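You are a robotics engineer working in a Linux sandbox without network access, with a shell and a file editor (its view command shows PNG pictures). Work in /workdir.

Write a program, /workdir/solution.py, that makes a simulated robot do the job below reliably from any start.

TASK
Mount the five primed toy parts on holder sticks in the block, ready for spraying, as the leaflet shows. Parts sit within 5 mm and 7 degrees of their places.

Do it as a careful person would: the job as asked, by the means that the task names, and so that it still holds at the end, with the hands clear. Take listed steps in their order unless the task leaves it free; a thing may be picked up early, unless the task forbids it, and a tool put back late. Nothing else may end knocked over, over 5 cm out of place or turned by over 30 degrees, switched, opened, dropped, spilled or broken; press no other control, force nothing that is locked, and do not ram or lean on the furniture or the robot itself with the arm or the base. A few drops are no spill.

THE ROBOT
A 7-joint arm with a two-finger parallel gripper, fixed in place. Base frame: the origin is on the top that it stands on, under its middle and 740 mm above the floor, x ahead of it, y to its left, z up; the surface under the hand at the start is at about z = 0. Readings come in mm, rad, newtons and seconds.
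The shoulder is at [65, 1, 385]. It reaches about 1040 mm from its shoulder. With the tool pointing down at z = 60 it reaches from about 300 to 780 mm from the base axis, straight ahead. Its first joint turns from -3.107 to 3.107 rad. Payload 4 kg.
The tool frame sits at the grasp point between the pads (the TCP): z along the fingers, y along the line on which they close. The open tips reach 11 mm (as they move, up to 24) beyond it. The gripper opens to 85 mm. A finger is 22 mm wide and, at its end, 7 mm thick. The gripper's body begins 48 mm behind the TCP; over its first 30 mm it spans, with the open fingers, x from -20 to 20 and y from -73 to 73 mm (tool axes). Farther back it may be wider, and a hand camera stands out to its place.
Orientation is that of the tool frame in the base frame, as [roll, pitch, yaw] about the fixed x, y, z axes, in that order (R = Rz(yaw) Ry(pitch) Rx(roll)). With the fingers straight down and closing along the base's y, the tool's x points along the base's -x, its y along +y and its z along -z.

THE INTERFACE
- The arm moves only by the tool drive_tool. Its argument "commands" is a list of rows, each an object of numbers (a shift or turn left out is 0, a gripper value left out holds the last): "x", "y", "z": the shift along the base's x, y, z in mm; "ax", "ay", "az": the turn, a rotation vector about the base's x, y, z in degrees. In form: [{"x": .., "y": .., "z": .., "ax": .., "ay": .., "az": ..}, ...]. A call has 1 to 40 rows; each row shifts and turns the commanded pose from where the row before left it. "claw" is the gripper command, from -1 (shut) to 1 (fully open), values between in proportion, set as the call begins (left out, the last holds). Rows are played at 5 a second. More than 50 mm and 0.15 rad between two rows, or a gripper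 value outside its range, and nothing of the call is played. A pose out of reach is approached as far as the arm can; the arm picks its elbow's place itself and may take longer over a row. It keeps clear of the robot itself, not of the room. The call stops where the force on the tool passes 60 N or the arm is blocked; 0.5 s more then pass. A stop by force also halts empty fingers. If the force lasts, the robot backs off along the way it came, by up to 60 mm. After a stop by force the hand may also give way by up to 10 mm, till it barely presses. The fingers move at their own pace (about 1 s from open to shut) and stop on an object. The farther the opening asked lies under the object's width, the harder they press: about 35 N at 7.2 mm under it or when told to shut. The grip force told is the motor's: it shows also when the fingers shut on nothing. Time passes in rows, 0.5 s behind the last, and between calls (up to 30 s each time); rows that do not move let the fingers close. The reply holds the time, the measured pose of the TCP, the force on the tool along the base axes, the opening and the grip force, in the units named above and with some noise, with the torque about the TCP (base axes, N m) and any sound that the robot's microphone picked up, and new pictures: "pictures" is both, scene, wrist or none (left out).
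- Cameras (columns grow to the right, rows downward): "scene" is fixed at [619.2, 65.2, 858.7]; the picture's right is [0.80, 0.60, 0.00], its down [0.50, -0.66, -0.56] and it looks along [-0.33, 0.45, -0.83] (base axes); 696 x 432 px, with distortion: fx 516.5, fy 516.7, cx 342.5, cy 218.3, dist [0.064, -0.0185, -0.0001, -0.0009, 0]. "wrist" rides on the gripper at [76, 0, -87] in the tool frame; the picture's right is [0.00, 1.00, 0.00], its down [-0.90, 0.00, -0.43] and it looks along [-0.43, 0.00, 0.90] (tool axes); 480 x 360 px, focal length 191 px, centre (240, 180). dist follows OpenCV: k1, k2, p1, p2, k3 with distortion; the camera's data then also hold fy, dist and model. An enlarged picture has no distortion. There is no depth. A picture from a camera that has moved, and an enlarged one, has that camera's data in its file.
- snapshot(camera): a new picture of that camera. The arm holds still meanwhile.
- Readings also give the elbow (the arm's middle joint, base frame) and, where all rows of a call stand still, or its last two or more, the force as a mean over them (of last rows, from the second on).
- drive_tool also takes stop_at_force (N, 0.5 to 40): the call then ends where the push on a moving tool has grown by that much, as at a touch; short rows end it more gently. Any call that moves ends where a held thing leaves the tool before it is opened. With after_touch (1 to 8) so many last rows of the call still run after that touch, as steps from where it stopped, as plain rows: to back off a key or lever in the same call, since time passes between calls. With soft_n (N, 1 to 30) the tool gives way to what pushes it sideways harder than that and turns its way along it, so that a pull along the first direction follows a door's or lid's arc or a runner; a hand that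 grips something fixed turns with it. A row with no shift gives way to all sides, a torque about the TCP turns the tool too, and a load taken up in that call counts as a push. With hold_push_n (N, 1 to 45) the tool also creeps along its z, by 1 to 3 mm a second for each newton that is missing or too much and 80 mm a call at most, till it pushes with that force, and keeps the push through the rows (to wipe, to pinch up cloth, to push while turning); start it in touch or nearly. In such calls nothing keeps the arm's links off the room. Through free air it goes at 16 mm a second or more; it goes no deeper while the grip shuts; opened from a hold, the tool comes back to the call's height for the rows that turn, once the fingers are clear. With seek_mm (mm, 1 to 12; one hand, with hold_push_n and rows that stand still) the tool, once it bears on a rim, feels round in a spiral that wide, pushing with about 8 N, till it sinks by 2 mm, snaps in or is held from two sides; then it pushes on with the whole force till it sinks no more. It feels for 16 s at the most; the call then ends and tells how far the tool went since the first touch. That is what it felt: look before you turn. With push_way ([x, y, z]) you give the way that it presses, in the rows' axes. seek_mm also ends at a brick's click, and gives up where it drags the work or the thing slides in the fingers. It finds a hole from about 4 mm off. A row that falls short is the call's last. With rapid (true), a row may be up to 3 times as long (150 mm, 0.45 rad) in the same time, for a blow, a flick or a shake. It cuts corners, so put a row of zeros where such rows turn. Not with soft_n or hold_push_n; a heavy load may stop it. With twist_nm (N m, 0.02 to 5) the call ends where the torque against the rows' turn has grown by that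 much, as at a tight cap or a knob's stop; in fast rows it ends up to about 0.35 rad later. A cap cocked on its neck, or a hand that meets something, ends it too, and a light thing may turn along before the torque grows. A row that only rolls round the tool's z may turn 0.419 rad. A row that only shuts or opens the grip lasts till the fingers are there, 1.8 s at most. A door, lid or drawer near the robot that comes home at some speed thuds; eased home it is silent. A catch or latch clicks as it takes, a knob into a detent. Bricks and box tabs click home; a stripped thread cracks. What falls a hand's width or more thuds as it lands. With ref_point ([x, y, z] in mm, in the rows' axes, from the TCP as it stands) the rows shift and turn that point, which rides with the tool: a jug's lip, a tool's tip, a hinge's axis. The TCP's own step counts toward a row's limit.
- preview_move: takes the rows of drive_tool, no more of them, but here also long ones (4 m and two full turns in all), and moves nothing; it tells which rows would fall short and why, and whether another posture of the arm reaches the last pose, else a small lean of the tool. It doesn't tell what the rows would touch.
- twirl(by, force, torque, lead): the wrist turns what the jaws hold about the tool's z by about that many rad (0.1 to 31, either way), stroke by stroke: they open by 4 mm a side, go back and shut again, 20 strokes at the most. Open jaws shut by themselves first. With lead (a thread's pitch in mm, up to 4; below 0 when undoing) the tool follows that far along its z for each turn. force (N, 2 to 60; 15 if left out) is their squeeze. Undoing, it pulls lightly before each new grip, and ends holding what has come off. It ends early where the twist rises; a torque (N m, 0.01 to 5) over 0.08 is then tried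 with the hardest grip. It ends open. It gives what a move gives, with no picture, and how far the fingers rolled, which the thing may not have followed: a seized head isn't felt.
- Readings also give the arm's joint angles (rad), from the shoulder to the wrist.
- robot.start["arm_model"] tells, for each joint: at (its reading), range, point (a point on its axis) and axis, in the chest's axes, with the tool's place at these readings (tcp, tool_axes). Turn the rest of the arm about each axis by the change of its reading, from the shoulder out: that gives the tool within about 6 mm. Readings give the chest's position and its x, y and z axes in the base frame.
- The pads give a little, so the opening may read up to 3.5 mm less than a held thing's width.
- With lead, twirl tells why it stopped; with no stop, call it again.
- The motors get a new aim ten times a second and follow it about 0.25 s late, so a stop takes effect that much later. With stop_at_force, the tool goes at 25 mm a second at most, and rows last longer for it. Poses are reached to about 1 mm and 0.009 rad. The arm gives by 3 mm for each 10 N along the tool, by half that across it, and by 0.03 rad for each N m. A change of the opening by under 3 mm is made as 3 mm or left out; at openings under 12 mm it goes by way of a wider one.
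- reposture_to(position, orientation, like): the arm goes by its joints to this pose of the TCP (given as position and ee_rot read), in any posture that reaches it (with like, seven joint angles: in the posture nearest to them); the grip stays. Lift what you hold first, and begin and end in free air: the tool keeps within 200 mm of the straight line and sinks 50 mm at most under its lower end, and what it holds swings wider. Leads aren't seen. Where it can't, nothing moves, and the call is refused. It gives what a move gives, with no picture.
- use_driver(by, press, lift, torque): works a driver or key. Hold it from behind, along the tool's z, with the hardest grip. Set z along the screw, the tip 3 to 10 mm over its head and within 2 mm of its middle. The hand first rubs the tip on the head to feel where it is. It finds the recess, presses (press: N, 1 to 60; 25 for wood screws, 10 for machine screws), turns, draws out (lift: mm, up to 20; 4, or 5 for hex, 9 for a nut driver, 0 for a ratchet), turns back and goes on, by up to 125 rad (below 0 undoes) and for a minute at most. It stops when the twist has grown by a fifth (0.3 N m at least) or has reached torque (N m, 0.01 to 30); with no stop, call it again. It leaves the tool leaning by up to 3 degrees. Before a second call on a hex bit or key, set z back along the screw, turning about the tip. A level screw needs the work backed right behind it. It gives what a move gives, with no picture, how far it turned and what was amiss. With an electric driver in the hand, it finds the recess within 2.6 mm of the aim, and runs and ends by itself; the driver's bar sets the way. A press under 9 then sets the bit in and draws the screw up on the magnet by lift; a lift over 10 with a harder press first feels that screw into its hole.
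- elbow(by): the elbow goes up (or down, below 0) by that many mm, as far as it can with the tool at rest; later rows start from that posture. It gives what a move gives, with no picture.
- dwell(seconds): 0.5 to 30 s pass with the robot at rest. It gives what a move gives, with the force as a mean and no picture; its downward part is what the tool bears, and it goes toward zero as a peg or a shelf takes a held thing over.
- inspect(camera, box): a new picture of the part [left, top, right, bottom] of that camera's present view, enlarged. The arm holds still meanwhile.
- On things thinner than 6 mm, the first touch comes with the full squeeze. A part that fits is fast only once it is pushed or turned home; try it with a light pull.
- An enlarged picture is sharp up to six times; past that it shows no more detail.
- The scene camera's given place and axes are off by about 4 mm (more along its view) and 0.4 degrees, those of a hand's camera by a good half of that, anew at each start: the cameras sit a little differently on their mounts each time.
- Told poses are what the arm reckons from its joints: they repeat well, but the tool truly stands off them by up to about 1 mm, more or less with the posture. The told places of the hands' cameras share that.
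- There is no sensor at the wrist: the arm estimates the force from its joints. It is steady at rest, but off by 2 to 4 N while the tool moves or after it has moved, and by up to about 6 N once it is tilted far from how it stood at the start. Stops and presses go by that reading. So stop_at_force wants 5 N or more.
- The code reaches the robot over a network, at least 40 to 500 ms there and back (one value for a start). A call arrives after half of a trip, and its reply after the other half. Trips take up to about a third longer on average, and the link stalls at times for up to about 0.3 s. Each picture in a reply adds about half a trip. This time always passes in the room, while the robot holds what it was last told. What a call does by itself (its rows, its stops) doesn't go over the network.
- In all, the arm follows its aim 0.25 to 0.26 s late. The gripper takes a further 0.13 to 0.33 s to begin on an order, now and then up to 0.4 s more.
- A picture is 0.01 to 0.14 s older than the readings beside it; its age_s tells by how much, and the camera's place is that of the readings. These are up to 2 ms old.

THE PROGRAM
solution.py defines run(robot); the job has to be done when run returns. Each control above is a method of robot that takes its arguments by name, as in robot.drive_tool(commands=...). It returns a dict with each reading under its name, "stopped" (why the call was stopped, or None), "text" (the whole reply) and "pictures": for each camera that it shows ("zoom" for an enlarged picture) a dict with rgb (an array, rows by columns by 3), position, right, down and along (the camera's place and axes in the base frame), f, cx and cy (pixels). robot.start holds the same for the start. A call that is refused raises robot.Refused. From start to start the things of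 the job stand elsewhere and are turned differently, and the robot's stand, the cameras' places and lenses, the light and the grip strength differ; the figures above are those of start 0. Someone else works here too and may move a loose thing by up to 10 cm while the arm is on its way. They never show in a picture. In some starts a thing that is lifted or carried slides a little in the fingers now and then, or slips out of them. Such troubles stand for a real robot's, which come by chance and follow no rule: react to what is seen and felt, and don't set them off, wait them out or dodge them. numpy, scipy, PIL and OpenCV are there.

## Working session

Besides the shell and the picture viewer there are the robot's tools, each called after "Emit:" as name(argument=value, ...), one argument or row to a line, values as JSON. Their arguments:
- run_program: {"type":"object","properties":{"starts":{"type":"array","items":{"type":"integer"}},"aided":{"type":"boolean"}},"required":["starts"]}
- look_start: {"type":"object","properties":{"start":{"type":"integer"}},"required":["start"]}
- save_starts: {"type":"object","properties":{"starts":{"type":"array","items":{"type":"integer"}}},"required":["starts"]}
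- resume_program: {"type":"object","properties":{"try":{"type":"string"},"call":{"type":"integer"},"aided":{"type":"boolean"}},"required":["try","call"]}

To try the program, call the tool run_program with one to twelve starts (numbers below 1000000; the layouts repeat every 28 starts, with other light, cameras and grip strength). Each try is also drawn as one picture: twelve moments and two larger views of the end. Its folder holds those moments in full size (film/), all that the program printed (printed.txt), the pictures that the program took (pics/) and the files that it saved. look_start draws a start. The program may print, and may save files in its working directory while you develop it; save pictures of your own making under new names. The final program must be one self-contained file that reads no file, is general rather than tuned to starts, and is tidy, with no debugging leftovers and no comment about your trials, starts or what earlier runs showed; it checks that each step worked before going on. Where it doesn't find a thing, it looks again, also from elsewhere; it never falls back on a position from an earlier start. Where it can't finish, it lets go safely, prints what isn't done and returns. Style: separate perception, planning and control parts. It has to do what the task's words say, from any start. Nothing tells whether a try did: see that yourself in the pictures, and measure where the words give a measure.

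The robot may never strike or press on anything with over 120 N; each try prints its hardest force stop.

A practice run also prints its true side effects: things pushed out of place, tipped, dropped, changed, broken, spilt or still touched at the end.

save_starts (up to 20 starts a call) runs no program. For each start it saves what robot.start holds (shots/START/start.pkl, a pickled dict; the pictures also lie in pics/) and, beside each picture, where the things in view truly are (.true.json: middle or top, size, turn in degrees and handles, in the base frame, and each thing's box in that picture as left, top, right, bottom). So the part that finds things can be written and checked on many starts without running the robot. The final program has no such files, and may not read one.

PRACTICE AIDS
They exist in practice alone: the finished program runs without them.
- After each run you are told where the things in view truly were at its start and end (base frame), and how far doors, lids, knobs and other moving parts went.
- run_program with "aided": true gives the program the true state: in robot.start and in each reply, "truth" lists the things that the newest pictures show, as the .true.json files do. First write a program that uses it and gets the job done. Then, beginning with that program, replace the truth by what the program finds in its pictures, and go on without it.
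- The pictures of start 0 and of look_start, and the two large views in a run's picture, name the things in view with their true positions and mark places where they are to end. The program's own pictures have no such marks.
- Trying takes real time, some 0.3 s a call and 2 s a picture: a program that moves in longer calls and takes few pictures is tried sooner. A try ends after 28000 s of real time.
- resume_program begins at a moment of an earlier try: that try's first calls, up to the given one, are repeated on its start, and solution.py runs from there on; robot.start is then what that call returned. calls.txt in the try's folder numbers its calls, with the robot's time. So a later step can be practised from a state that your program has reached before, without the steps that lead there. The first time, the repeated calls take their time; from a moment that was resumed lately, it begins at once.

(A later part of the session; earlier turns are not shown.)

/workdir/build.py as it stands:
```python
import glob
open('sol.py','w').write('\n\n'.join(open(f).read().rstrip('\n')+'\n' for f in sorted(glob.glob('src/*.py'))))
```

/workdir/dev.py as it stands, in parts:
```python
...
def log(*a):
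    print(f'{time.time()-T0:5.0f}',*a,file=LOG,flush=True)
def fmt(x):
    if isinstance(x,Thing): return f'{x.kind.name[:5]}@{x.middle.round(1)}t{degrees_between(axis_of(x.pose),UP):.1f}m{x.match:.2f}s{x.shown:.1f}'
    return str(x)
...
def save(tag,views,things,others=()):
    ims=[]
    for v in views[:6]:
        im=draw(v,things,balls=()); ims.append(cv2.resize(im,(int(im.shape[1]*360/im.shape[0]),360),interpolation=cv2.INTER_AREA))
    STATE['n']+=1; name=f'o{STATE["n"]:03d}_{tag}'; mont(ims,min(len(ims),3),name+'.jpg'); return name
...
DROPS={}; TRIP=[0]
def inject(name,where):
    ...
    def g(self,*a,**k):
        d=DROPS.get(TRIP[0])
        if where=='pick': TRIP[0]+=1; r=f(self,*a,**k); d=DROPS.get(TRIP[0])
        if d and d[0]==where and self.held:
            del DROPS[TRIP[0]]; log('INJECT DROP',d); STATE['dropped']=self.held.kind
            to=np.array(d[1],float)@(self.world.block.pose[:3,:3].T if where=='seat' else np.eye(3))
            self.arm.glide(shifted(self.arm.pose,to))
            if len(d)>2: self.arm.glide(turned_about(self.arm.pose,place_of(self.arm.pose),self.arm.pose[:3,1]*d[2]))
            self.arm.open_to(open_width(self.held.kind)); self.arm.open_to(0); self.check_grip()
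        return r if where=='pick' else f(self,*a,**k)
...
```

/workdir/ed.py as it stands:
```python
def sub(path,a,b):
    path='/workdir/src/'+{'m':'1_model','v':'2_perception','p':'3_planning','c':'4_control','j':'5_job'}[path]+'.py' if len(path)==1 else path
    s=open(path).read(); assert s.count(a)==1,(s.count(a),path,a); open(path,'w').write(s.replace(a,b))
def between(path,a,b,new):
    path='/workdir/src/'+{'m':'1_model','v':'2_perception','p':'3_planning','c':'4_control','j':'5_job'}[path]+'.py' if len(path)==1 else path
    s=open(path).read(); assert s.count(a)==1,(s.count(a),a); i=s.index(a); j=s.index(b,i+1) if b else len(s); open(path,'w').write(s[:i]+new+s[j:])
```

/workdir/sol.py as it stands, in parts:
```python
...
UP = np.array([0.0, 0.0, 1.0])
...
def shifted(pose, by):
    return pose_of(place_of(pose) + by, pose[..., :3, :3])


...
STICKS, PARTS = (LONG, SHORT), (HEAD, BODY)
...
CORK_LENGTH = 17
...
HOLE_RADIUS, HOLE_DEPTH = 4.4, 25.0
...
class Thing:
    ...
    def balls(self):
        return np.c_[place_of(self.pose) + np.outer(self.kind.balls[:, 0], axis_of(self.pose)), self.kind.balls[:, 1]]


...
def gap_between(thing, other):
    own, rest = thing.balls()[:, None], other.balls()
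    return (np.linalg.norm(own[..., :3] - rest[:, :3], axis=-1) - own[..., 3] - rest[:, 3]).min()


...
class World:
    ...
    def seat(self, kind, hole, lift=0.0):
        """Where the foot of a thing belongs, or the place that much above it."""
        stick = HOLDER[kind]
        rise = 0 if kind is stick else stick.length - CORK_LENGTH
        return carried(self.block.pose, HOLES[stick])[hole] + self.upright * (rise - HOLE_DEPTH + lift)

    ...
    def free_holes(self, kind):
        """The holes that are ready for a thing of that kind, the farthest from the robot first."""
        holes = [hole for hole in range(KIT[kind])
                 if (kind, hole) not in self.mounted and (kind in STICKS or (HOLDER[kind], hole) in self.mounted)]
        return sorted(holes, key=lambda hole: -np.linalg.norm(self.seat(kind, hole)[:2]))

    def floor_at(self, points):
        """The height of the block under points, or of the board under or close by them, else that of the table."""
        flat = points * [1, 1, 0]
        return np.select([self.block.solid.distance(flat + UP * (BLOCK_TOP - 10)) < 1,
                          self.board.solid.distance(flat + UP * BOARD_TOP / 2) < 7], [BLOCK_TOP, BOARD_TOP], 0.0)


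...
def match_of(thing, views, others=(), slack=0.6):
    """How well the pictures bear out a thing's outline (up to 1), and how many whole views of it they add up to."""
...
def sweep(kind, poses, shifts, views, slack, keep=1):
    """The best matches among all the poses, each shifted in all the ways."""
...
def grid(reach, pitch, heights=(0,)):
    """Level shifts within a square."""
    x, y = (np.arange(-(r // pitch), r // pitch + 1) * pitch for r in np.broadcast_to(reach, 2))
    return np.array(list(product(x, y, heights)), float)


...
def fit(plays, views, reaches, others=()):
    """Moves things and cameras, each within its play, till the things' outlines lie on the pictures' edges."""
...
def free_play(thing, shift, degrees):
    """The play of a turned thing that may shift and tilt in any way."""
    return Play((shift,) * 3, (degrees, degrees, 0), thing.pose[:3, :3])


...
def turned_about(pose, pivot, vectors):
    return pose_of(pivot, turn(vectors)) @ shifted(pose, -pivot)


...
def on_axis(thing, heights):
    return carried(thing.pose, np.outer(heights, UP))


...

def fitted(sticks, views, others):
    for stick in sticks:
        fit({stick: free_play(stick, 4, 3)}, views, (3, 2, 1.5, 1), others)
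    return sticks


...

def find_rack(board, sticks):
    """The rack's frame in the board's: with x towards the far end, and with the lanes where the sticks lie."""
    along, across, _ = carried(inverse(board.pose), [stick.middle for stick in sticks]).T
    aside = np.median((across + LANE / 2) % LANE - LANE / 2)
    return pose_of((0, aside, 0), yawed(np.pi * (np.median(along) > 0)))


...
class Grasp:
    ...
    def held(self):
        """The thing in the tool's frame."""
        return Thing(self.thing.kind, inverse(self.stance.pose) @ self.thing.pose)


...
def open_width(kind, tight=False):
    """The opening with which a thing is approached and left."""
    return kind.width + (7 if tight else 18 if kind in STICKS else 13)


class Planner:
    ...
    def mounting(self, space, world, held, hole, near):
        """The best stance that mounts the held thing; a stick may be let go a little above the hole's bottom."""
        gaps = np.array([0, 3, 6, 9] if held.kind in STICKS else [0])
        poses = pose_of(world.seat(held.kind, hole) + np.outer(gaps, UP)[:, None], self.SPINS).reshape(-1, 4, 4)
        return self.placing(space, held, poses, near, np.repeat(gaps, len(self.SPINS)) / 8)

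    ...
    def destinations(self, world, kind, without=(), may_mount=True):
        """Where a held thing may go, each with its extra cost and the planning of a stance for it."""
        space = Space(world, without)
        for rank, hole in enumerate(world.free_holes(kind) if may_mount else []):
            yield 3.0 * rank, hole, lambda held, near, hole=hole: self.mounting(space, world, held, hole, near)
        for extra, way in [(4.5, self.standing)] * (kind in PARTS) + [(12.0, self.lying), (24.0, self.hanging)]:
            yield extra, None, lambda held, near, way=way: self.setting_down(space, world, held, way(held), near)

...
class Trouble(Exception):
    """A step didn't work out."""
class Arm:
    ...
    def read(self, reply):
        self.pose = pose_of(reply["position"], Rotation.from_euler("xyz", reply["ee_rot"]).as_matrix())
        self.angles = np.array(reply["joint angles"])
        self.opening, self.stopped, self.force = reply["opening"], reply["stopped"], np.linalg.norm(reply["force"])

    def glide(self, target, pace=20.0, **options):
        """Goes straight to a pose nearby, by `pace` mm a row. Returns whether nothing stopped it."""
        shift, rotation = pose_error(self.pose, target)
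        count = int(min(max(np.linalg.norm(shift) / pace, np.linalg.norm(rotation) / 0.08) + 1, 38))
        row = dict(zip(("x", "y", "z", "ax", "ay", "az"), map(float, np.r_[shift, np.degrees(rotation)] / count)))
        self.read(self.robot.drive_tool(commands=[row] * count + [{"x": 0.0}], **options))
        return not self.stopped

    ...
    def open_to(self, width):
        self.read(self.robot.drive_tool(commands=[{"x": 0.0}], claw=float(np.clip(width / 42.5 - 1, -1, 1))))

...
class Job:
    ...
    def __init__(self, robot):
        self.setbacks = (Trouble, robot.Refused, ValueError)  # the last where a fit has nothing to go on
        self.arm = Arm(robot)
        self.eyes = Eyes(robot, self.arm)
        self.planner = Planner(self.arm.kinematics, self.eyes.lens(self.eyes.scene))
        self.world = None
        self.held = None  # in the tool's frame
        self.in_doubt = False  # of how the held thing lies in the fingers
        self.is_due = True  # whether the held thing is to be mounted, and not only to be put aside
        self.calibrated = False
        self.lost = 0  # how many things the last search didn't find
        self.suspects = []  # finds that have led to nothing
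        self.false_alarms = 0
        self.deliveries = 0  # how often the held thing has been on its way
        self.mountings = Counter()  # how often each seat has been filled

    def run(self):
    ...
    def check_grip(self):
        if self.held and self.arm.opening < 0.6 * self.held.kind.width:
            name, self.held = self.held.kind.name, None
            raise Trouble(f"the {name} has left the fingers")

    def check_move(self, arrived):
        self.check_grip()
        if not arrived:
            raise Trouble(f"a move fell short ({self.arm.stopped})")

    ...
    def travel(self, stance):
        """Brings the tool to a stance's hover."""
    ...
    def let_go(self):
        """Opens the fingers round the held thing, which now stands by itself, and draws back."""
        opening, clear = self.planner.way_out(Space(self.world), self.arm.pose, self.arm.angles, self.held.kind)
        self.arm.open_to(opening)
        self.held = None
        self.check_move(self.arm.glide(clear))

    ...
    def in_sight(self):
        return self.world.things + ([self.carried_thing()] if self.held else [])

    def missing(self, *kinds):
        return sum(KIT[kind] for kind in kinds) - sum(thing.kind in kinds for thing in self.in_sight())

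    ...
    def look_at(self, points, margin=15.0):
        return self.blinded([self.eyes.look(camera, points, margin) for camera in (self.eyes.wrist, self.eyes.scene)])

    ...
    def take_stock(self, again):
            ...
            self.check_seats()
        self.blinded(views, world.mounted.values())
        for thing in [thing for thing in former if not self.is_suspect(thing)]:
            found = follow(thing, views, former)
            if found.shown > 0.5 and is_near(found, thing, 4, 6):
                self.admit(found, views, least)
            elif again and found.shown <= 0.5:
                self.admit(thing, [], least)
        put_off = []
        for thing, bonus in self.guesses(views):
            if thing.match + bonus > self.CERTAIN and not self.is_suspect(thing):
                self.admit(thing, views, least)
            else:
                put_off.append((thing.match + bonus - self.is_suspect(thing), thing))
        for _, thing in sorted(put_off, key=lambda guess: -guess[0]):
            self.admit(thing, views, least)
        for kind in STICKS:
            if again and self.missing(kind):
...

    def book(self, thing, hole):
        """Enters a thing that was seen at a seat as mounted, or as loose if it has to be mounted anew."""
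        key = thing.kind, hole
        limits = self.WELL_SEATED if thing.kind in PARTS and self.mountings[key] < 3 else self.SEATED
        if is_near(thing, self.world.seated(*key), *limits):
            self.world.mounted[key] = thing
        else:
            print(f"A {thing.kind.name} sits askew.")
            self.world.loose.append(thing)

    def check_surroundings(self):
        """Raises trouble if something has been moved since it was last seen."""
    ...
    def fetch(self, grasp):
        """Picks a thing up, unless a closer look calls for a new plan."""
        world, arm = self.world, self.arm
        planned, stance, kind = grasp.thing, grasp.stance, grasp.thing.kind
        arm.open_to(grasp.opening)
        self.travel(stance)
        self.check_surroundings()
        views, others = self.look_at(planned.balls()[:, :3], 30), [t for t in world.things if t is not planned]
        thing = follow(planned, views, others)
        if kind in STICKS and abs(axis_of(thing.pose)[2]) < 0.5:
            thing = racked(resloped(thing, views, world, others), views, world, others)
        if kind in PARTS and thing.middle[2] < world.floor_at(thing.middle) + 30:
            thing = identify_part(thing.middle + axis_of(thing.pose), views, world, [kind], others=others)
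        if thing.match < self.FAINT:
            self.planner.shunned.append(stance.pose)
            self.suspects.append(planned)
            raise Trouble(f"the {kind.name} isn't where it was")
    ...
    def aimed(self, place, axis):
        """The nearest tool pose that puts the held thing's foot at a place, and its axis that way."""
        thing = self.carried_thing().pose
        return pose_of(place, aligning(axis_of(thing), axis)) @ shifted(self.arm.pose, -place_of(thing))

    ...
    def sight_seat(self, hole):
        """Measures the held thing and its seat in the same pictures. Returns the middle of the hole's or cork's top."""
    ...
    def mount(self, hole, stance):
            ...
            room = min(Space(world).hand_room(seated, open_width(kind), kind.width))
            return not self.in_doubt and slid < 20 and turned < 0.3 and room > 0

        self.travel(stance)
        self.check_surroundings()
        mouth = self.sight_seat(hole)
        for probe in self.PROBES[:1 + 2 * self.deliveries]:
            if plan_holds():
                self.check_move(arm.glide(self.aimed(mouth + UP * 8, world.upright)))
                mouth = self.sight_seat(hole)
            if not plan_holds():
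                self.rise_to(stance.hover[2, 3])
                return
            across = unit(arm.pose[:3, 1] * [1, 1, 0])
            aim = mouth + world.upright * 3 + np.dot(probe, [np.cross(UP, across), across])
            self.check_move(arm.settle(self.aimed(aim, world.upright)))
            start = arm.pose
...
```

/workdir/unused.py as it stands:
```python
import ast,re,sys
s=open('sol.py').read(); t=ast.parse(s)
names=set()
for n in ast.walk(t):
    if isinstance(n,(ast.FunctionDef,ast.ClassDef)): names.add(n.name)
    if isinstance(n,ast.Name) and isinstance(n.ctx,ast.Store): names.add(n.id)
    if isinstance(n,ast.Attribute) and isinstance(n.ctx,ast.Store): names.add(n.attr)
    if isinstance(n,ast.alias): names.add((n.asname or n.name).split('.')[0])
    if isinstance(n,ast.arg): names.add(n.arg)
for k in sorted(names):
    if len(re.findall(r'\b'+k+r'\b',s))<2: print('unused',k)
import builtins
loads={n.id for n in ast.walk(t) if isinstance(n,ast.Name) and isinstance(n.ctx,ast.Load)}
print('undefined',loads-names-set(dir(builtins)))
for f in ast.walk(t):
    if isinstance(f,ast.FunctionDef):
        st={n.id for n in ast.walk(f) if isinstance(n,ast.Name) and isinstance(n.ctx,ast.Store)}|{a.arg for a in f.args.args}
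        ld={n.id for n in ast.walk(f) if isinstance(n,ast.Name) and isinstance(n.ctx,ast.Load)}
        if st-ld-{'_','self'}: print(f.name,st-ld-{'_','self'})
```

View /workdir/my/a.png

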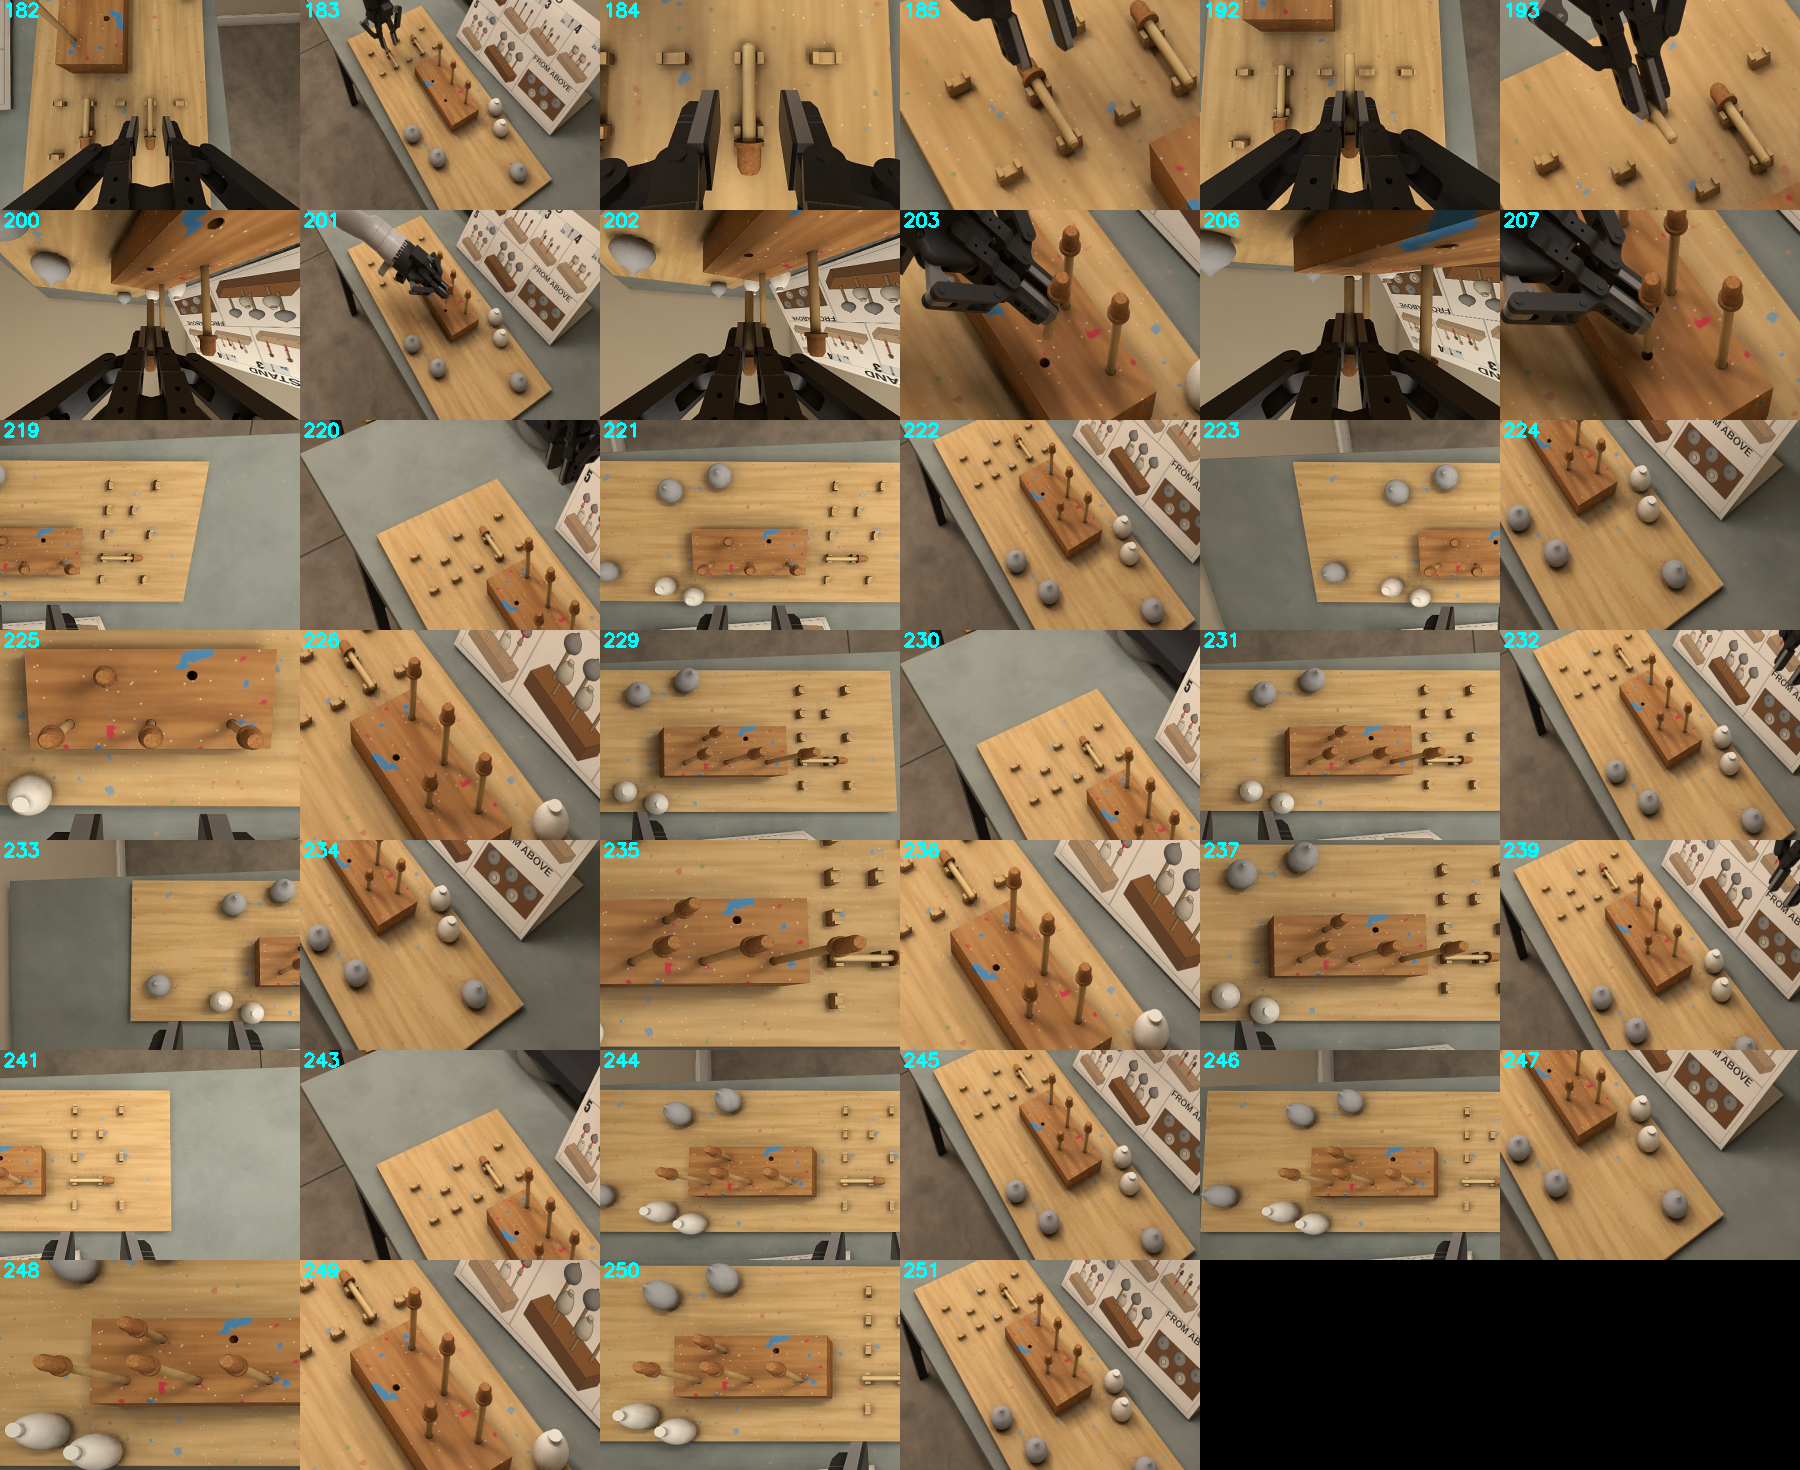

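View /workdir/my/b.png

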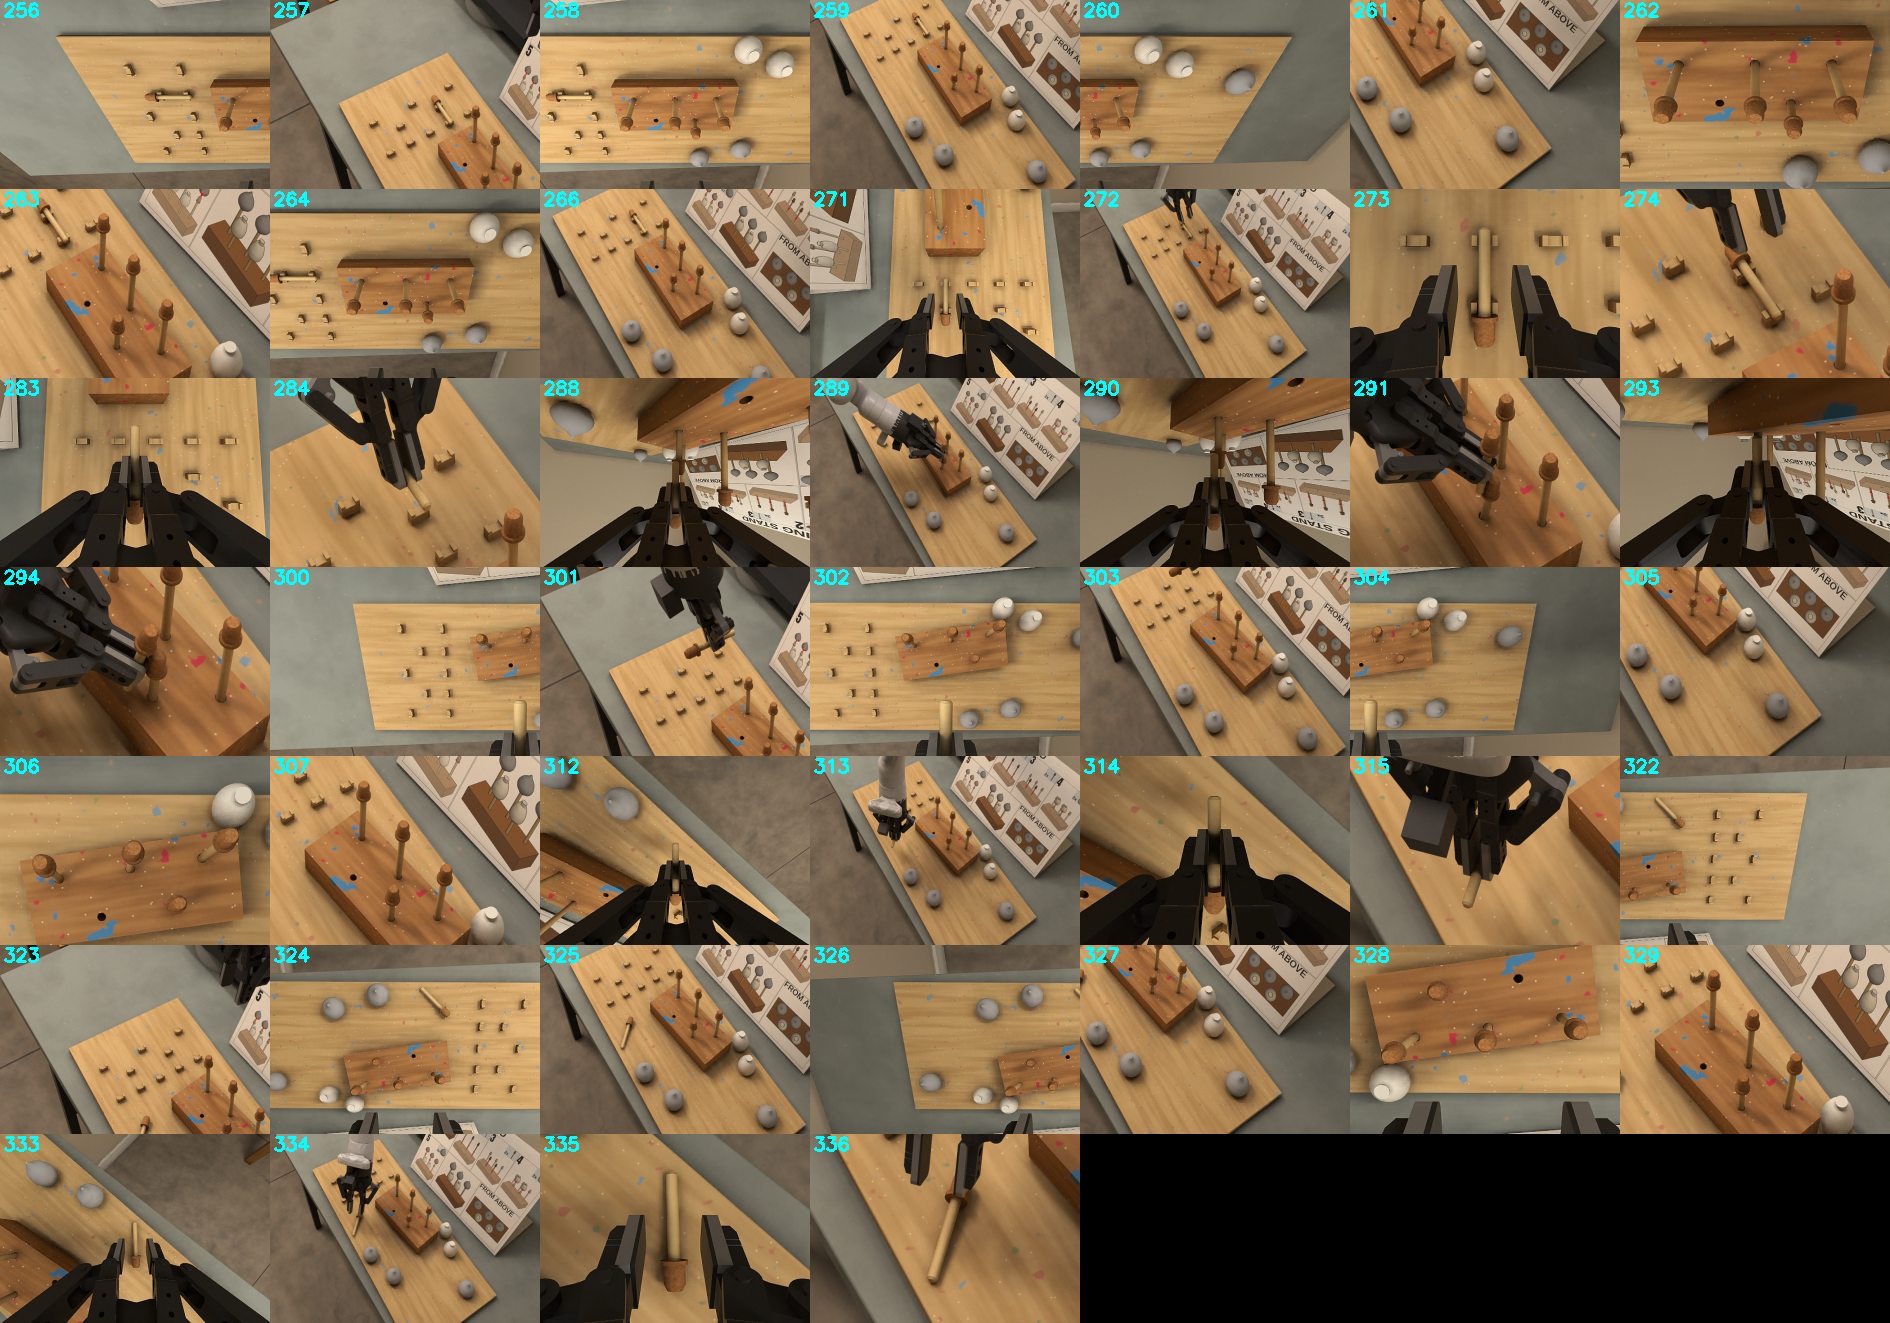

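```bash
cd /workdir && python3 - <<'E'
from ed import *
sub('v','''def find_rack(board, sticks):''','''def caught_at_seat(seated, views, others):
    """The best match for a thing that has fallen onto its seat. The higher up it has stuck, the more it may lean."""
    kind, guesses = seated.kind, []
    depth, pitch = (HOLE_DEPTH, 2) if kind in STICKS else (CORK_LENGTH, 6)
    mouth = on_axis(seated, [depth])[0]
    for lift in np.arange(0, depth - 2, 3):
        tilts = np.radians(grid(30 * pitch / (depth - lift), pitch))
        guesses += sweep(kind, turned_about(shifted(seated.pose, UP * lift), mouth, tilts), grid(2, 2), views, 1.5)
    guesses = fitted(sorted(guesses, key=lambda guess: -guess.match)[:3], views, others)
    return max(guesses, key=lambda guess: guess.evidence)


def find_rack(board, sticks):''')
sub('v','''def fitted(sticks, views, others):
    for stick in sticks:
        fit({stick: free_play(stick, 4, 3)}, views, (3, 2, 1.5, 1), others)
    return sticks''','''def fitted(things, views, others):
    for thing in things:
        fit({thing: free_play(thing, 4, 3)}, views, (3, 2, 1.5, 1), others)
    return things''')
sub('m','''    def floor_at(self, points):''','''    def is_blocked(self, kind, hole, without=()):
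        """Whether a loose thing takes up the room of a seat."""
        return any(gap_between(self.seated(kind, hole), thing) < 0 for thing in self.loose if thing not in without)

    def floor_at(self, points):''')
sub('p','''            yield 3.0 * rank, hole, lambda held, near, hole=hole: self.mounting(space, world, held, hole, near)
''','''            if not world.is_blocked(kind, hole, without):
                yield 3.0 * rank, hole, lambda held, near, hole=hole: self.mounting(space, world, held, hole, near)
''')
sub('j','''        self.mountings = Counter()  # how often each seat has been filled
''','''        self.tried_seats = set()  # those that a thing has been brought to
        self.mountings = Counter()  # how often each seat has been filled
''')
sub('j','''        put_off = []
''','''        self.search_seats()
        put_off = []
''')
sub('j','''    def book(self, thing, hole):''','''    def search_seats(self):
        """Seeks missing things at the seats that have been tried: what slips there may go home, or stick halfway."""
        world = self.world
        for kind, hole in self.tried_seats:
            if self.missing(kind) and hole in world.free_holes(kind) and not world.is_blocked(kind, hole):
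                seated = world.seated(kind, hole)
                thing = caught_at_seat(seated, self.look_at(seated.balls()[:, :3], 50), self.in_sight())
                if thing.shown > 0.5 and thing.match > self.CLEAR:
                    self.mountings[kind, hole] += 1
                    self.book(thing, hole)

    def book(self, thing, hole):''')
sub('j','''        self.travel(stance)
        self.check_surroundings()
        mouth = self.sight_seat(hole)
''','''        self.tried_seats.add((kind, hole))
        self.travel(stance)
        self.check_surroundings()
        mouth = self.sight_seat(hole)
''')
sub('j','''self.check_move(arm.glide(self.aimed(mouth + UP * 8, world.upright)))''','''self.check_move(arm.glide(self.aimed(mouth + UP * 8, world.upright), pace=5, stop_at_force=16))''')
E
python3 build.py; python3 unused.py; awk 'length>120 {print FILENAME": "FNR": "$0}' src/*.py
cat >> dev.py <<'E'
_cas=sol.caught_at_seat
def cas_(seated,views,others):
    t=time.time(); r=_cas(seated,views,others); log('    caught',fmt(r),'off',(r.middle-seated.middle).round(1),'per view',np.round([match_of(r,[v],others) for v in views],2).tolist(),f'{time.time()-t:.1f}s',save('caught',views,[r])); return r
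sol.caught_at_seat=cas_
inject('push_home','push')
E
cat > solution.py <<'E'
import sys; sys.path.insert(0,'/workdir')
import dev
from dev import run
dev.TROUBLES=16
dev.DROPS.update({1:('push',(0,0,-4)),2:('push',(1.6,0,-3)),4:('push',(0,0,0)),6:('push',(0,2.2,-2)),8:('push',(0,0,-3)),9:('push',(3,0,-2)),11:('push',(0,4,-3)),13:('push',(0,0,0))})
E
```

```text
undefined {'trouble'}
```

Emit:
run_program(
  starts=[213,209],
)

```text
start 213: the program ran to its end; ended at 1008 s after 665 calls; force stops 0; side effects: none; picture: runs/043_start213/film.png
truly, at the start (base frame, mm): stick block middle [365.0, 406.0, 32.0], turned 87.0 degrees; long holder stick middle [485.0, 190.0, 25.0], turned 177.0 degrees; long holder stick middle [389.0, 194.0, 25.0], turned 177.0 degrees; long holder stick middle [293.0, 199.0, 25.0], turned 177.0 degrees; short holder stick middle [438.0, 211.0, 25.0], turned 177.0 degrees; short holder stick middle [342.0, 216.0, 25.0], turned 177.0 degrees; primed toy head middle [511.0, 455.0, 34.0], turned -131.0 degrees; primed toy head middle [334.0, 691.0, 34.0], turned 87.0 degrees; primed toy head middle [488.0, 546.0, 34.0], turned -7.0 degrees; primed toy body middle [272.0, 524.0, 37.0], turned 174.0 degrees; primed toy body middle [298.0, 579.0, 37.0], turned 84.0 degrees; work board middle [395.0, 404.0, 12.0], turned 87.0 degrees; spraying stand leaflet middle [98.0, 451.0, 133.0], turned 93.0 degrees
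truly, at the end (base frame, mm): stick block middle [365.0, 406.0, 32.0], turned 87.0 degrees; long holder stick middle [343.0, 407.0, 87.0], turned -23.0 degrees; long holder stick middle [346.0, 477.0, 87.0], turned -36.0 degrees; long holder stick middle [339.0, 337.0, 87.0], turned -155.0 degrees; short holder stick middle [388.0, 440.0, 68.0], turned -44.0 degrees; short holder stick middle [385.0, 370.0, 68.0], turned 62.0 degrees; primed toy head middle [346.0, 476.0, 152.0], turned -121.0 degrees; primed toy head middle [338.0, 337.0, 152.0], turned 83.0 degrees; primed toy head middle [344.0, 406.0, 152.0], turned 4.0 degrees; primed toy body middle [386.0, 370.0, 117.0], turned 55.0 degrees; primed toy body middle [388.0, 439.0, 117.0], turned 60.0 degrees; work board middle [395.0, 404.0, 12.0], turned 87.0 degrees; spraying stand leaflet middle [98.0, 451.0, 133.0], turned 93.0 degrees
Trouble: the short stick has left the fingers; All five parts are mounted. [1105s]

start 209: the program ran to its end; ended at 1011 s after 658 calls; force stops 0; side effects: none; picture: runs/043_start209/film.png
truly, at the start (base frame, mm): stick block middle [311.0, 438.0, 32.0], turned 89.0 degrees; long holder stick middle [436.0, 226.0, 25.0], turned 179.0 degrees; long holder stick middle [340.0, 228.0, 25.0], turned 179.0 degrees; long holder stick middle [244.0, 230.0, 25.0], turned 179.0 degrees; short holder stick middle [388.0, 246.0, 25.0], turned 179.0 degrees; short holder stick middle [293.0, 248.0, 25.0], turned 179.0 degrees; primed toy head middle [397.0, 409.0, 34.0], turned 169.0 degrees; primed toy head middle [454.0, 771.0, 34.0], turned 42.0 degrees; primed toy head middle [369.0, 648.0, 34.0], turned 88.0 degrees; primed toy body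 middle [371.0, 775.0, 37.0], turned 45.0 degrees; primed toy body middle [446.0, 530.0, 37.0], turned 120.0 degrees; work board middle [341.0, 438.0, 12.0], turned 89.0 degrees; spraying stand leaflet middle [34.0, 500.0, 133.0], turned 78.0 degrees
truly, at the end (base frame, mm): stick block middle [311.0, 438.0, 32.0], turned 89.0 degrees; long holder stick middle [290.0, 508.0, 87.0], turned -42.0 degrees; long holder stick middle [287.0, 368.0, 87.0], turned 164.0 degrees; long holder stick middle [289.0, 438.0, 87.0], turned -46.0 degrees; short holder stick middle [333.0, 472.0, 68.0], turned -45.0 degrees; short holder stick middle [332.0, 402.0, 68.0], turned -20.0 degrees; primed toy head middle [289.0, 438.0, 152.0], turned 125.0 degrees; primed toy head middle [287.0, 369.0, 152.0], turned 81.0 degrees; primed toy head middle [290.0, 508.0, 152.0], turned 58.0 degrees; primed toy body middle [333.0, 401.0, 117.0], turned 122.0 degrees; primed toy body middle [333.0, 471.0, 117.0], turned 113.0 degrees; work board middle [341.0, 438.0, 12.0], turned 89.0 degrees; spraying stand leaflet middle [34.0, 500.0, 133.0], turned 78.0 degrees
Trouble: the long stick doesn't go onto its seat; Trouble: the long stick has left the fingers; All five parts are mounted. [1121s]
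```

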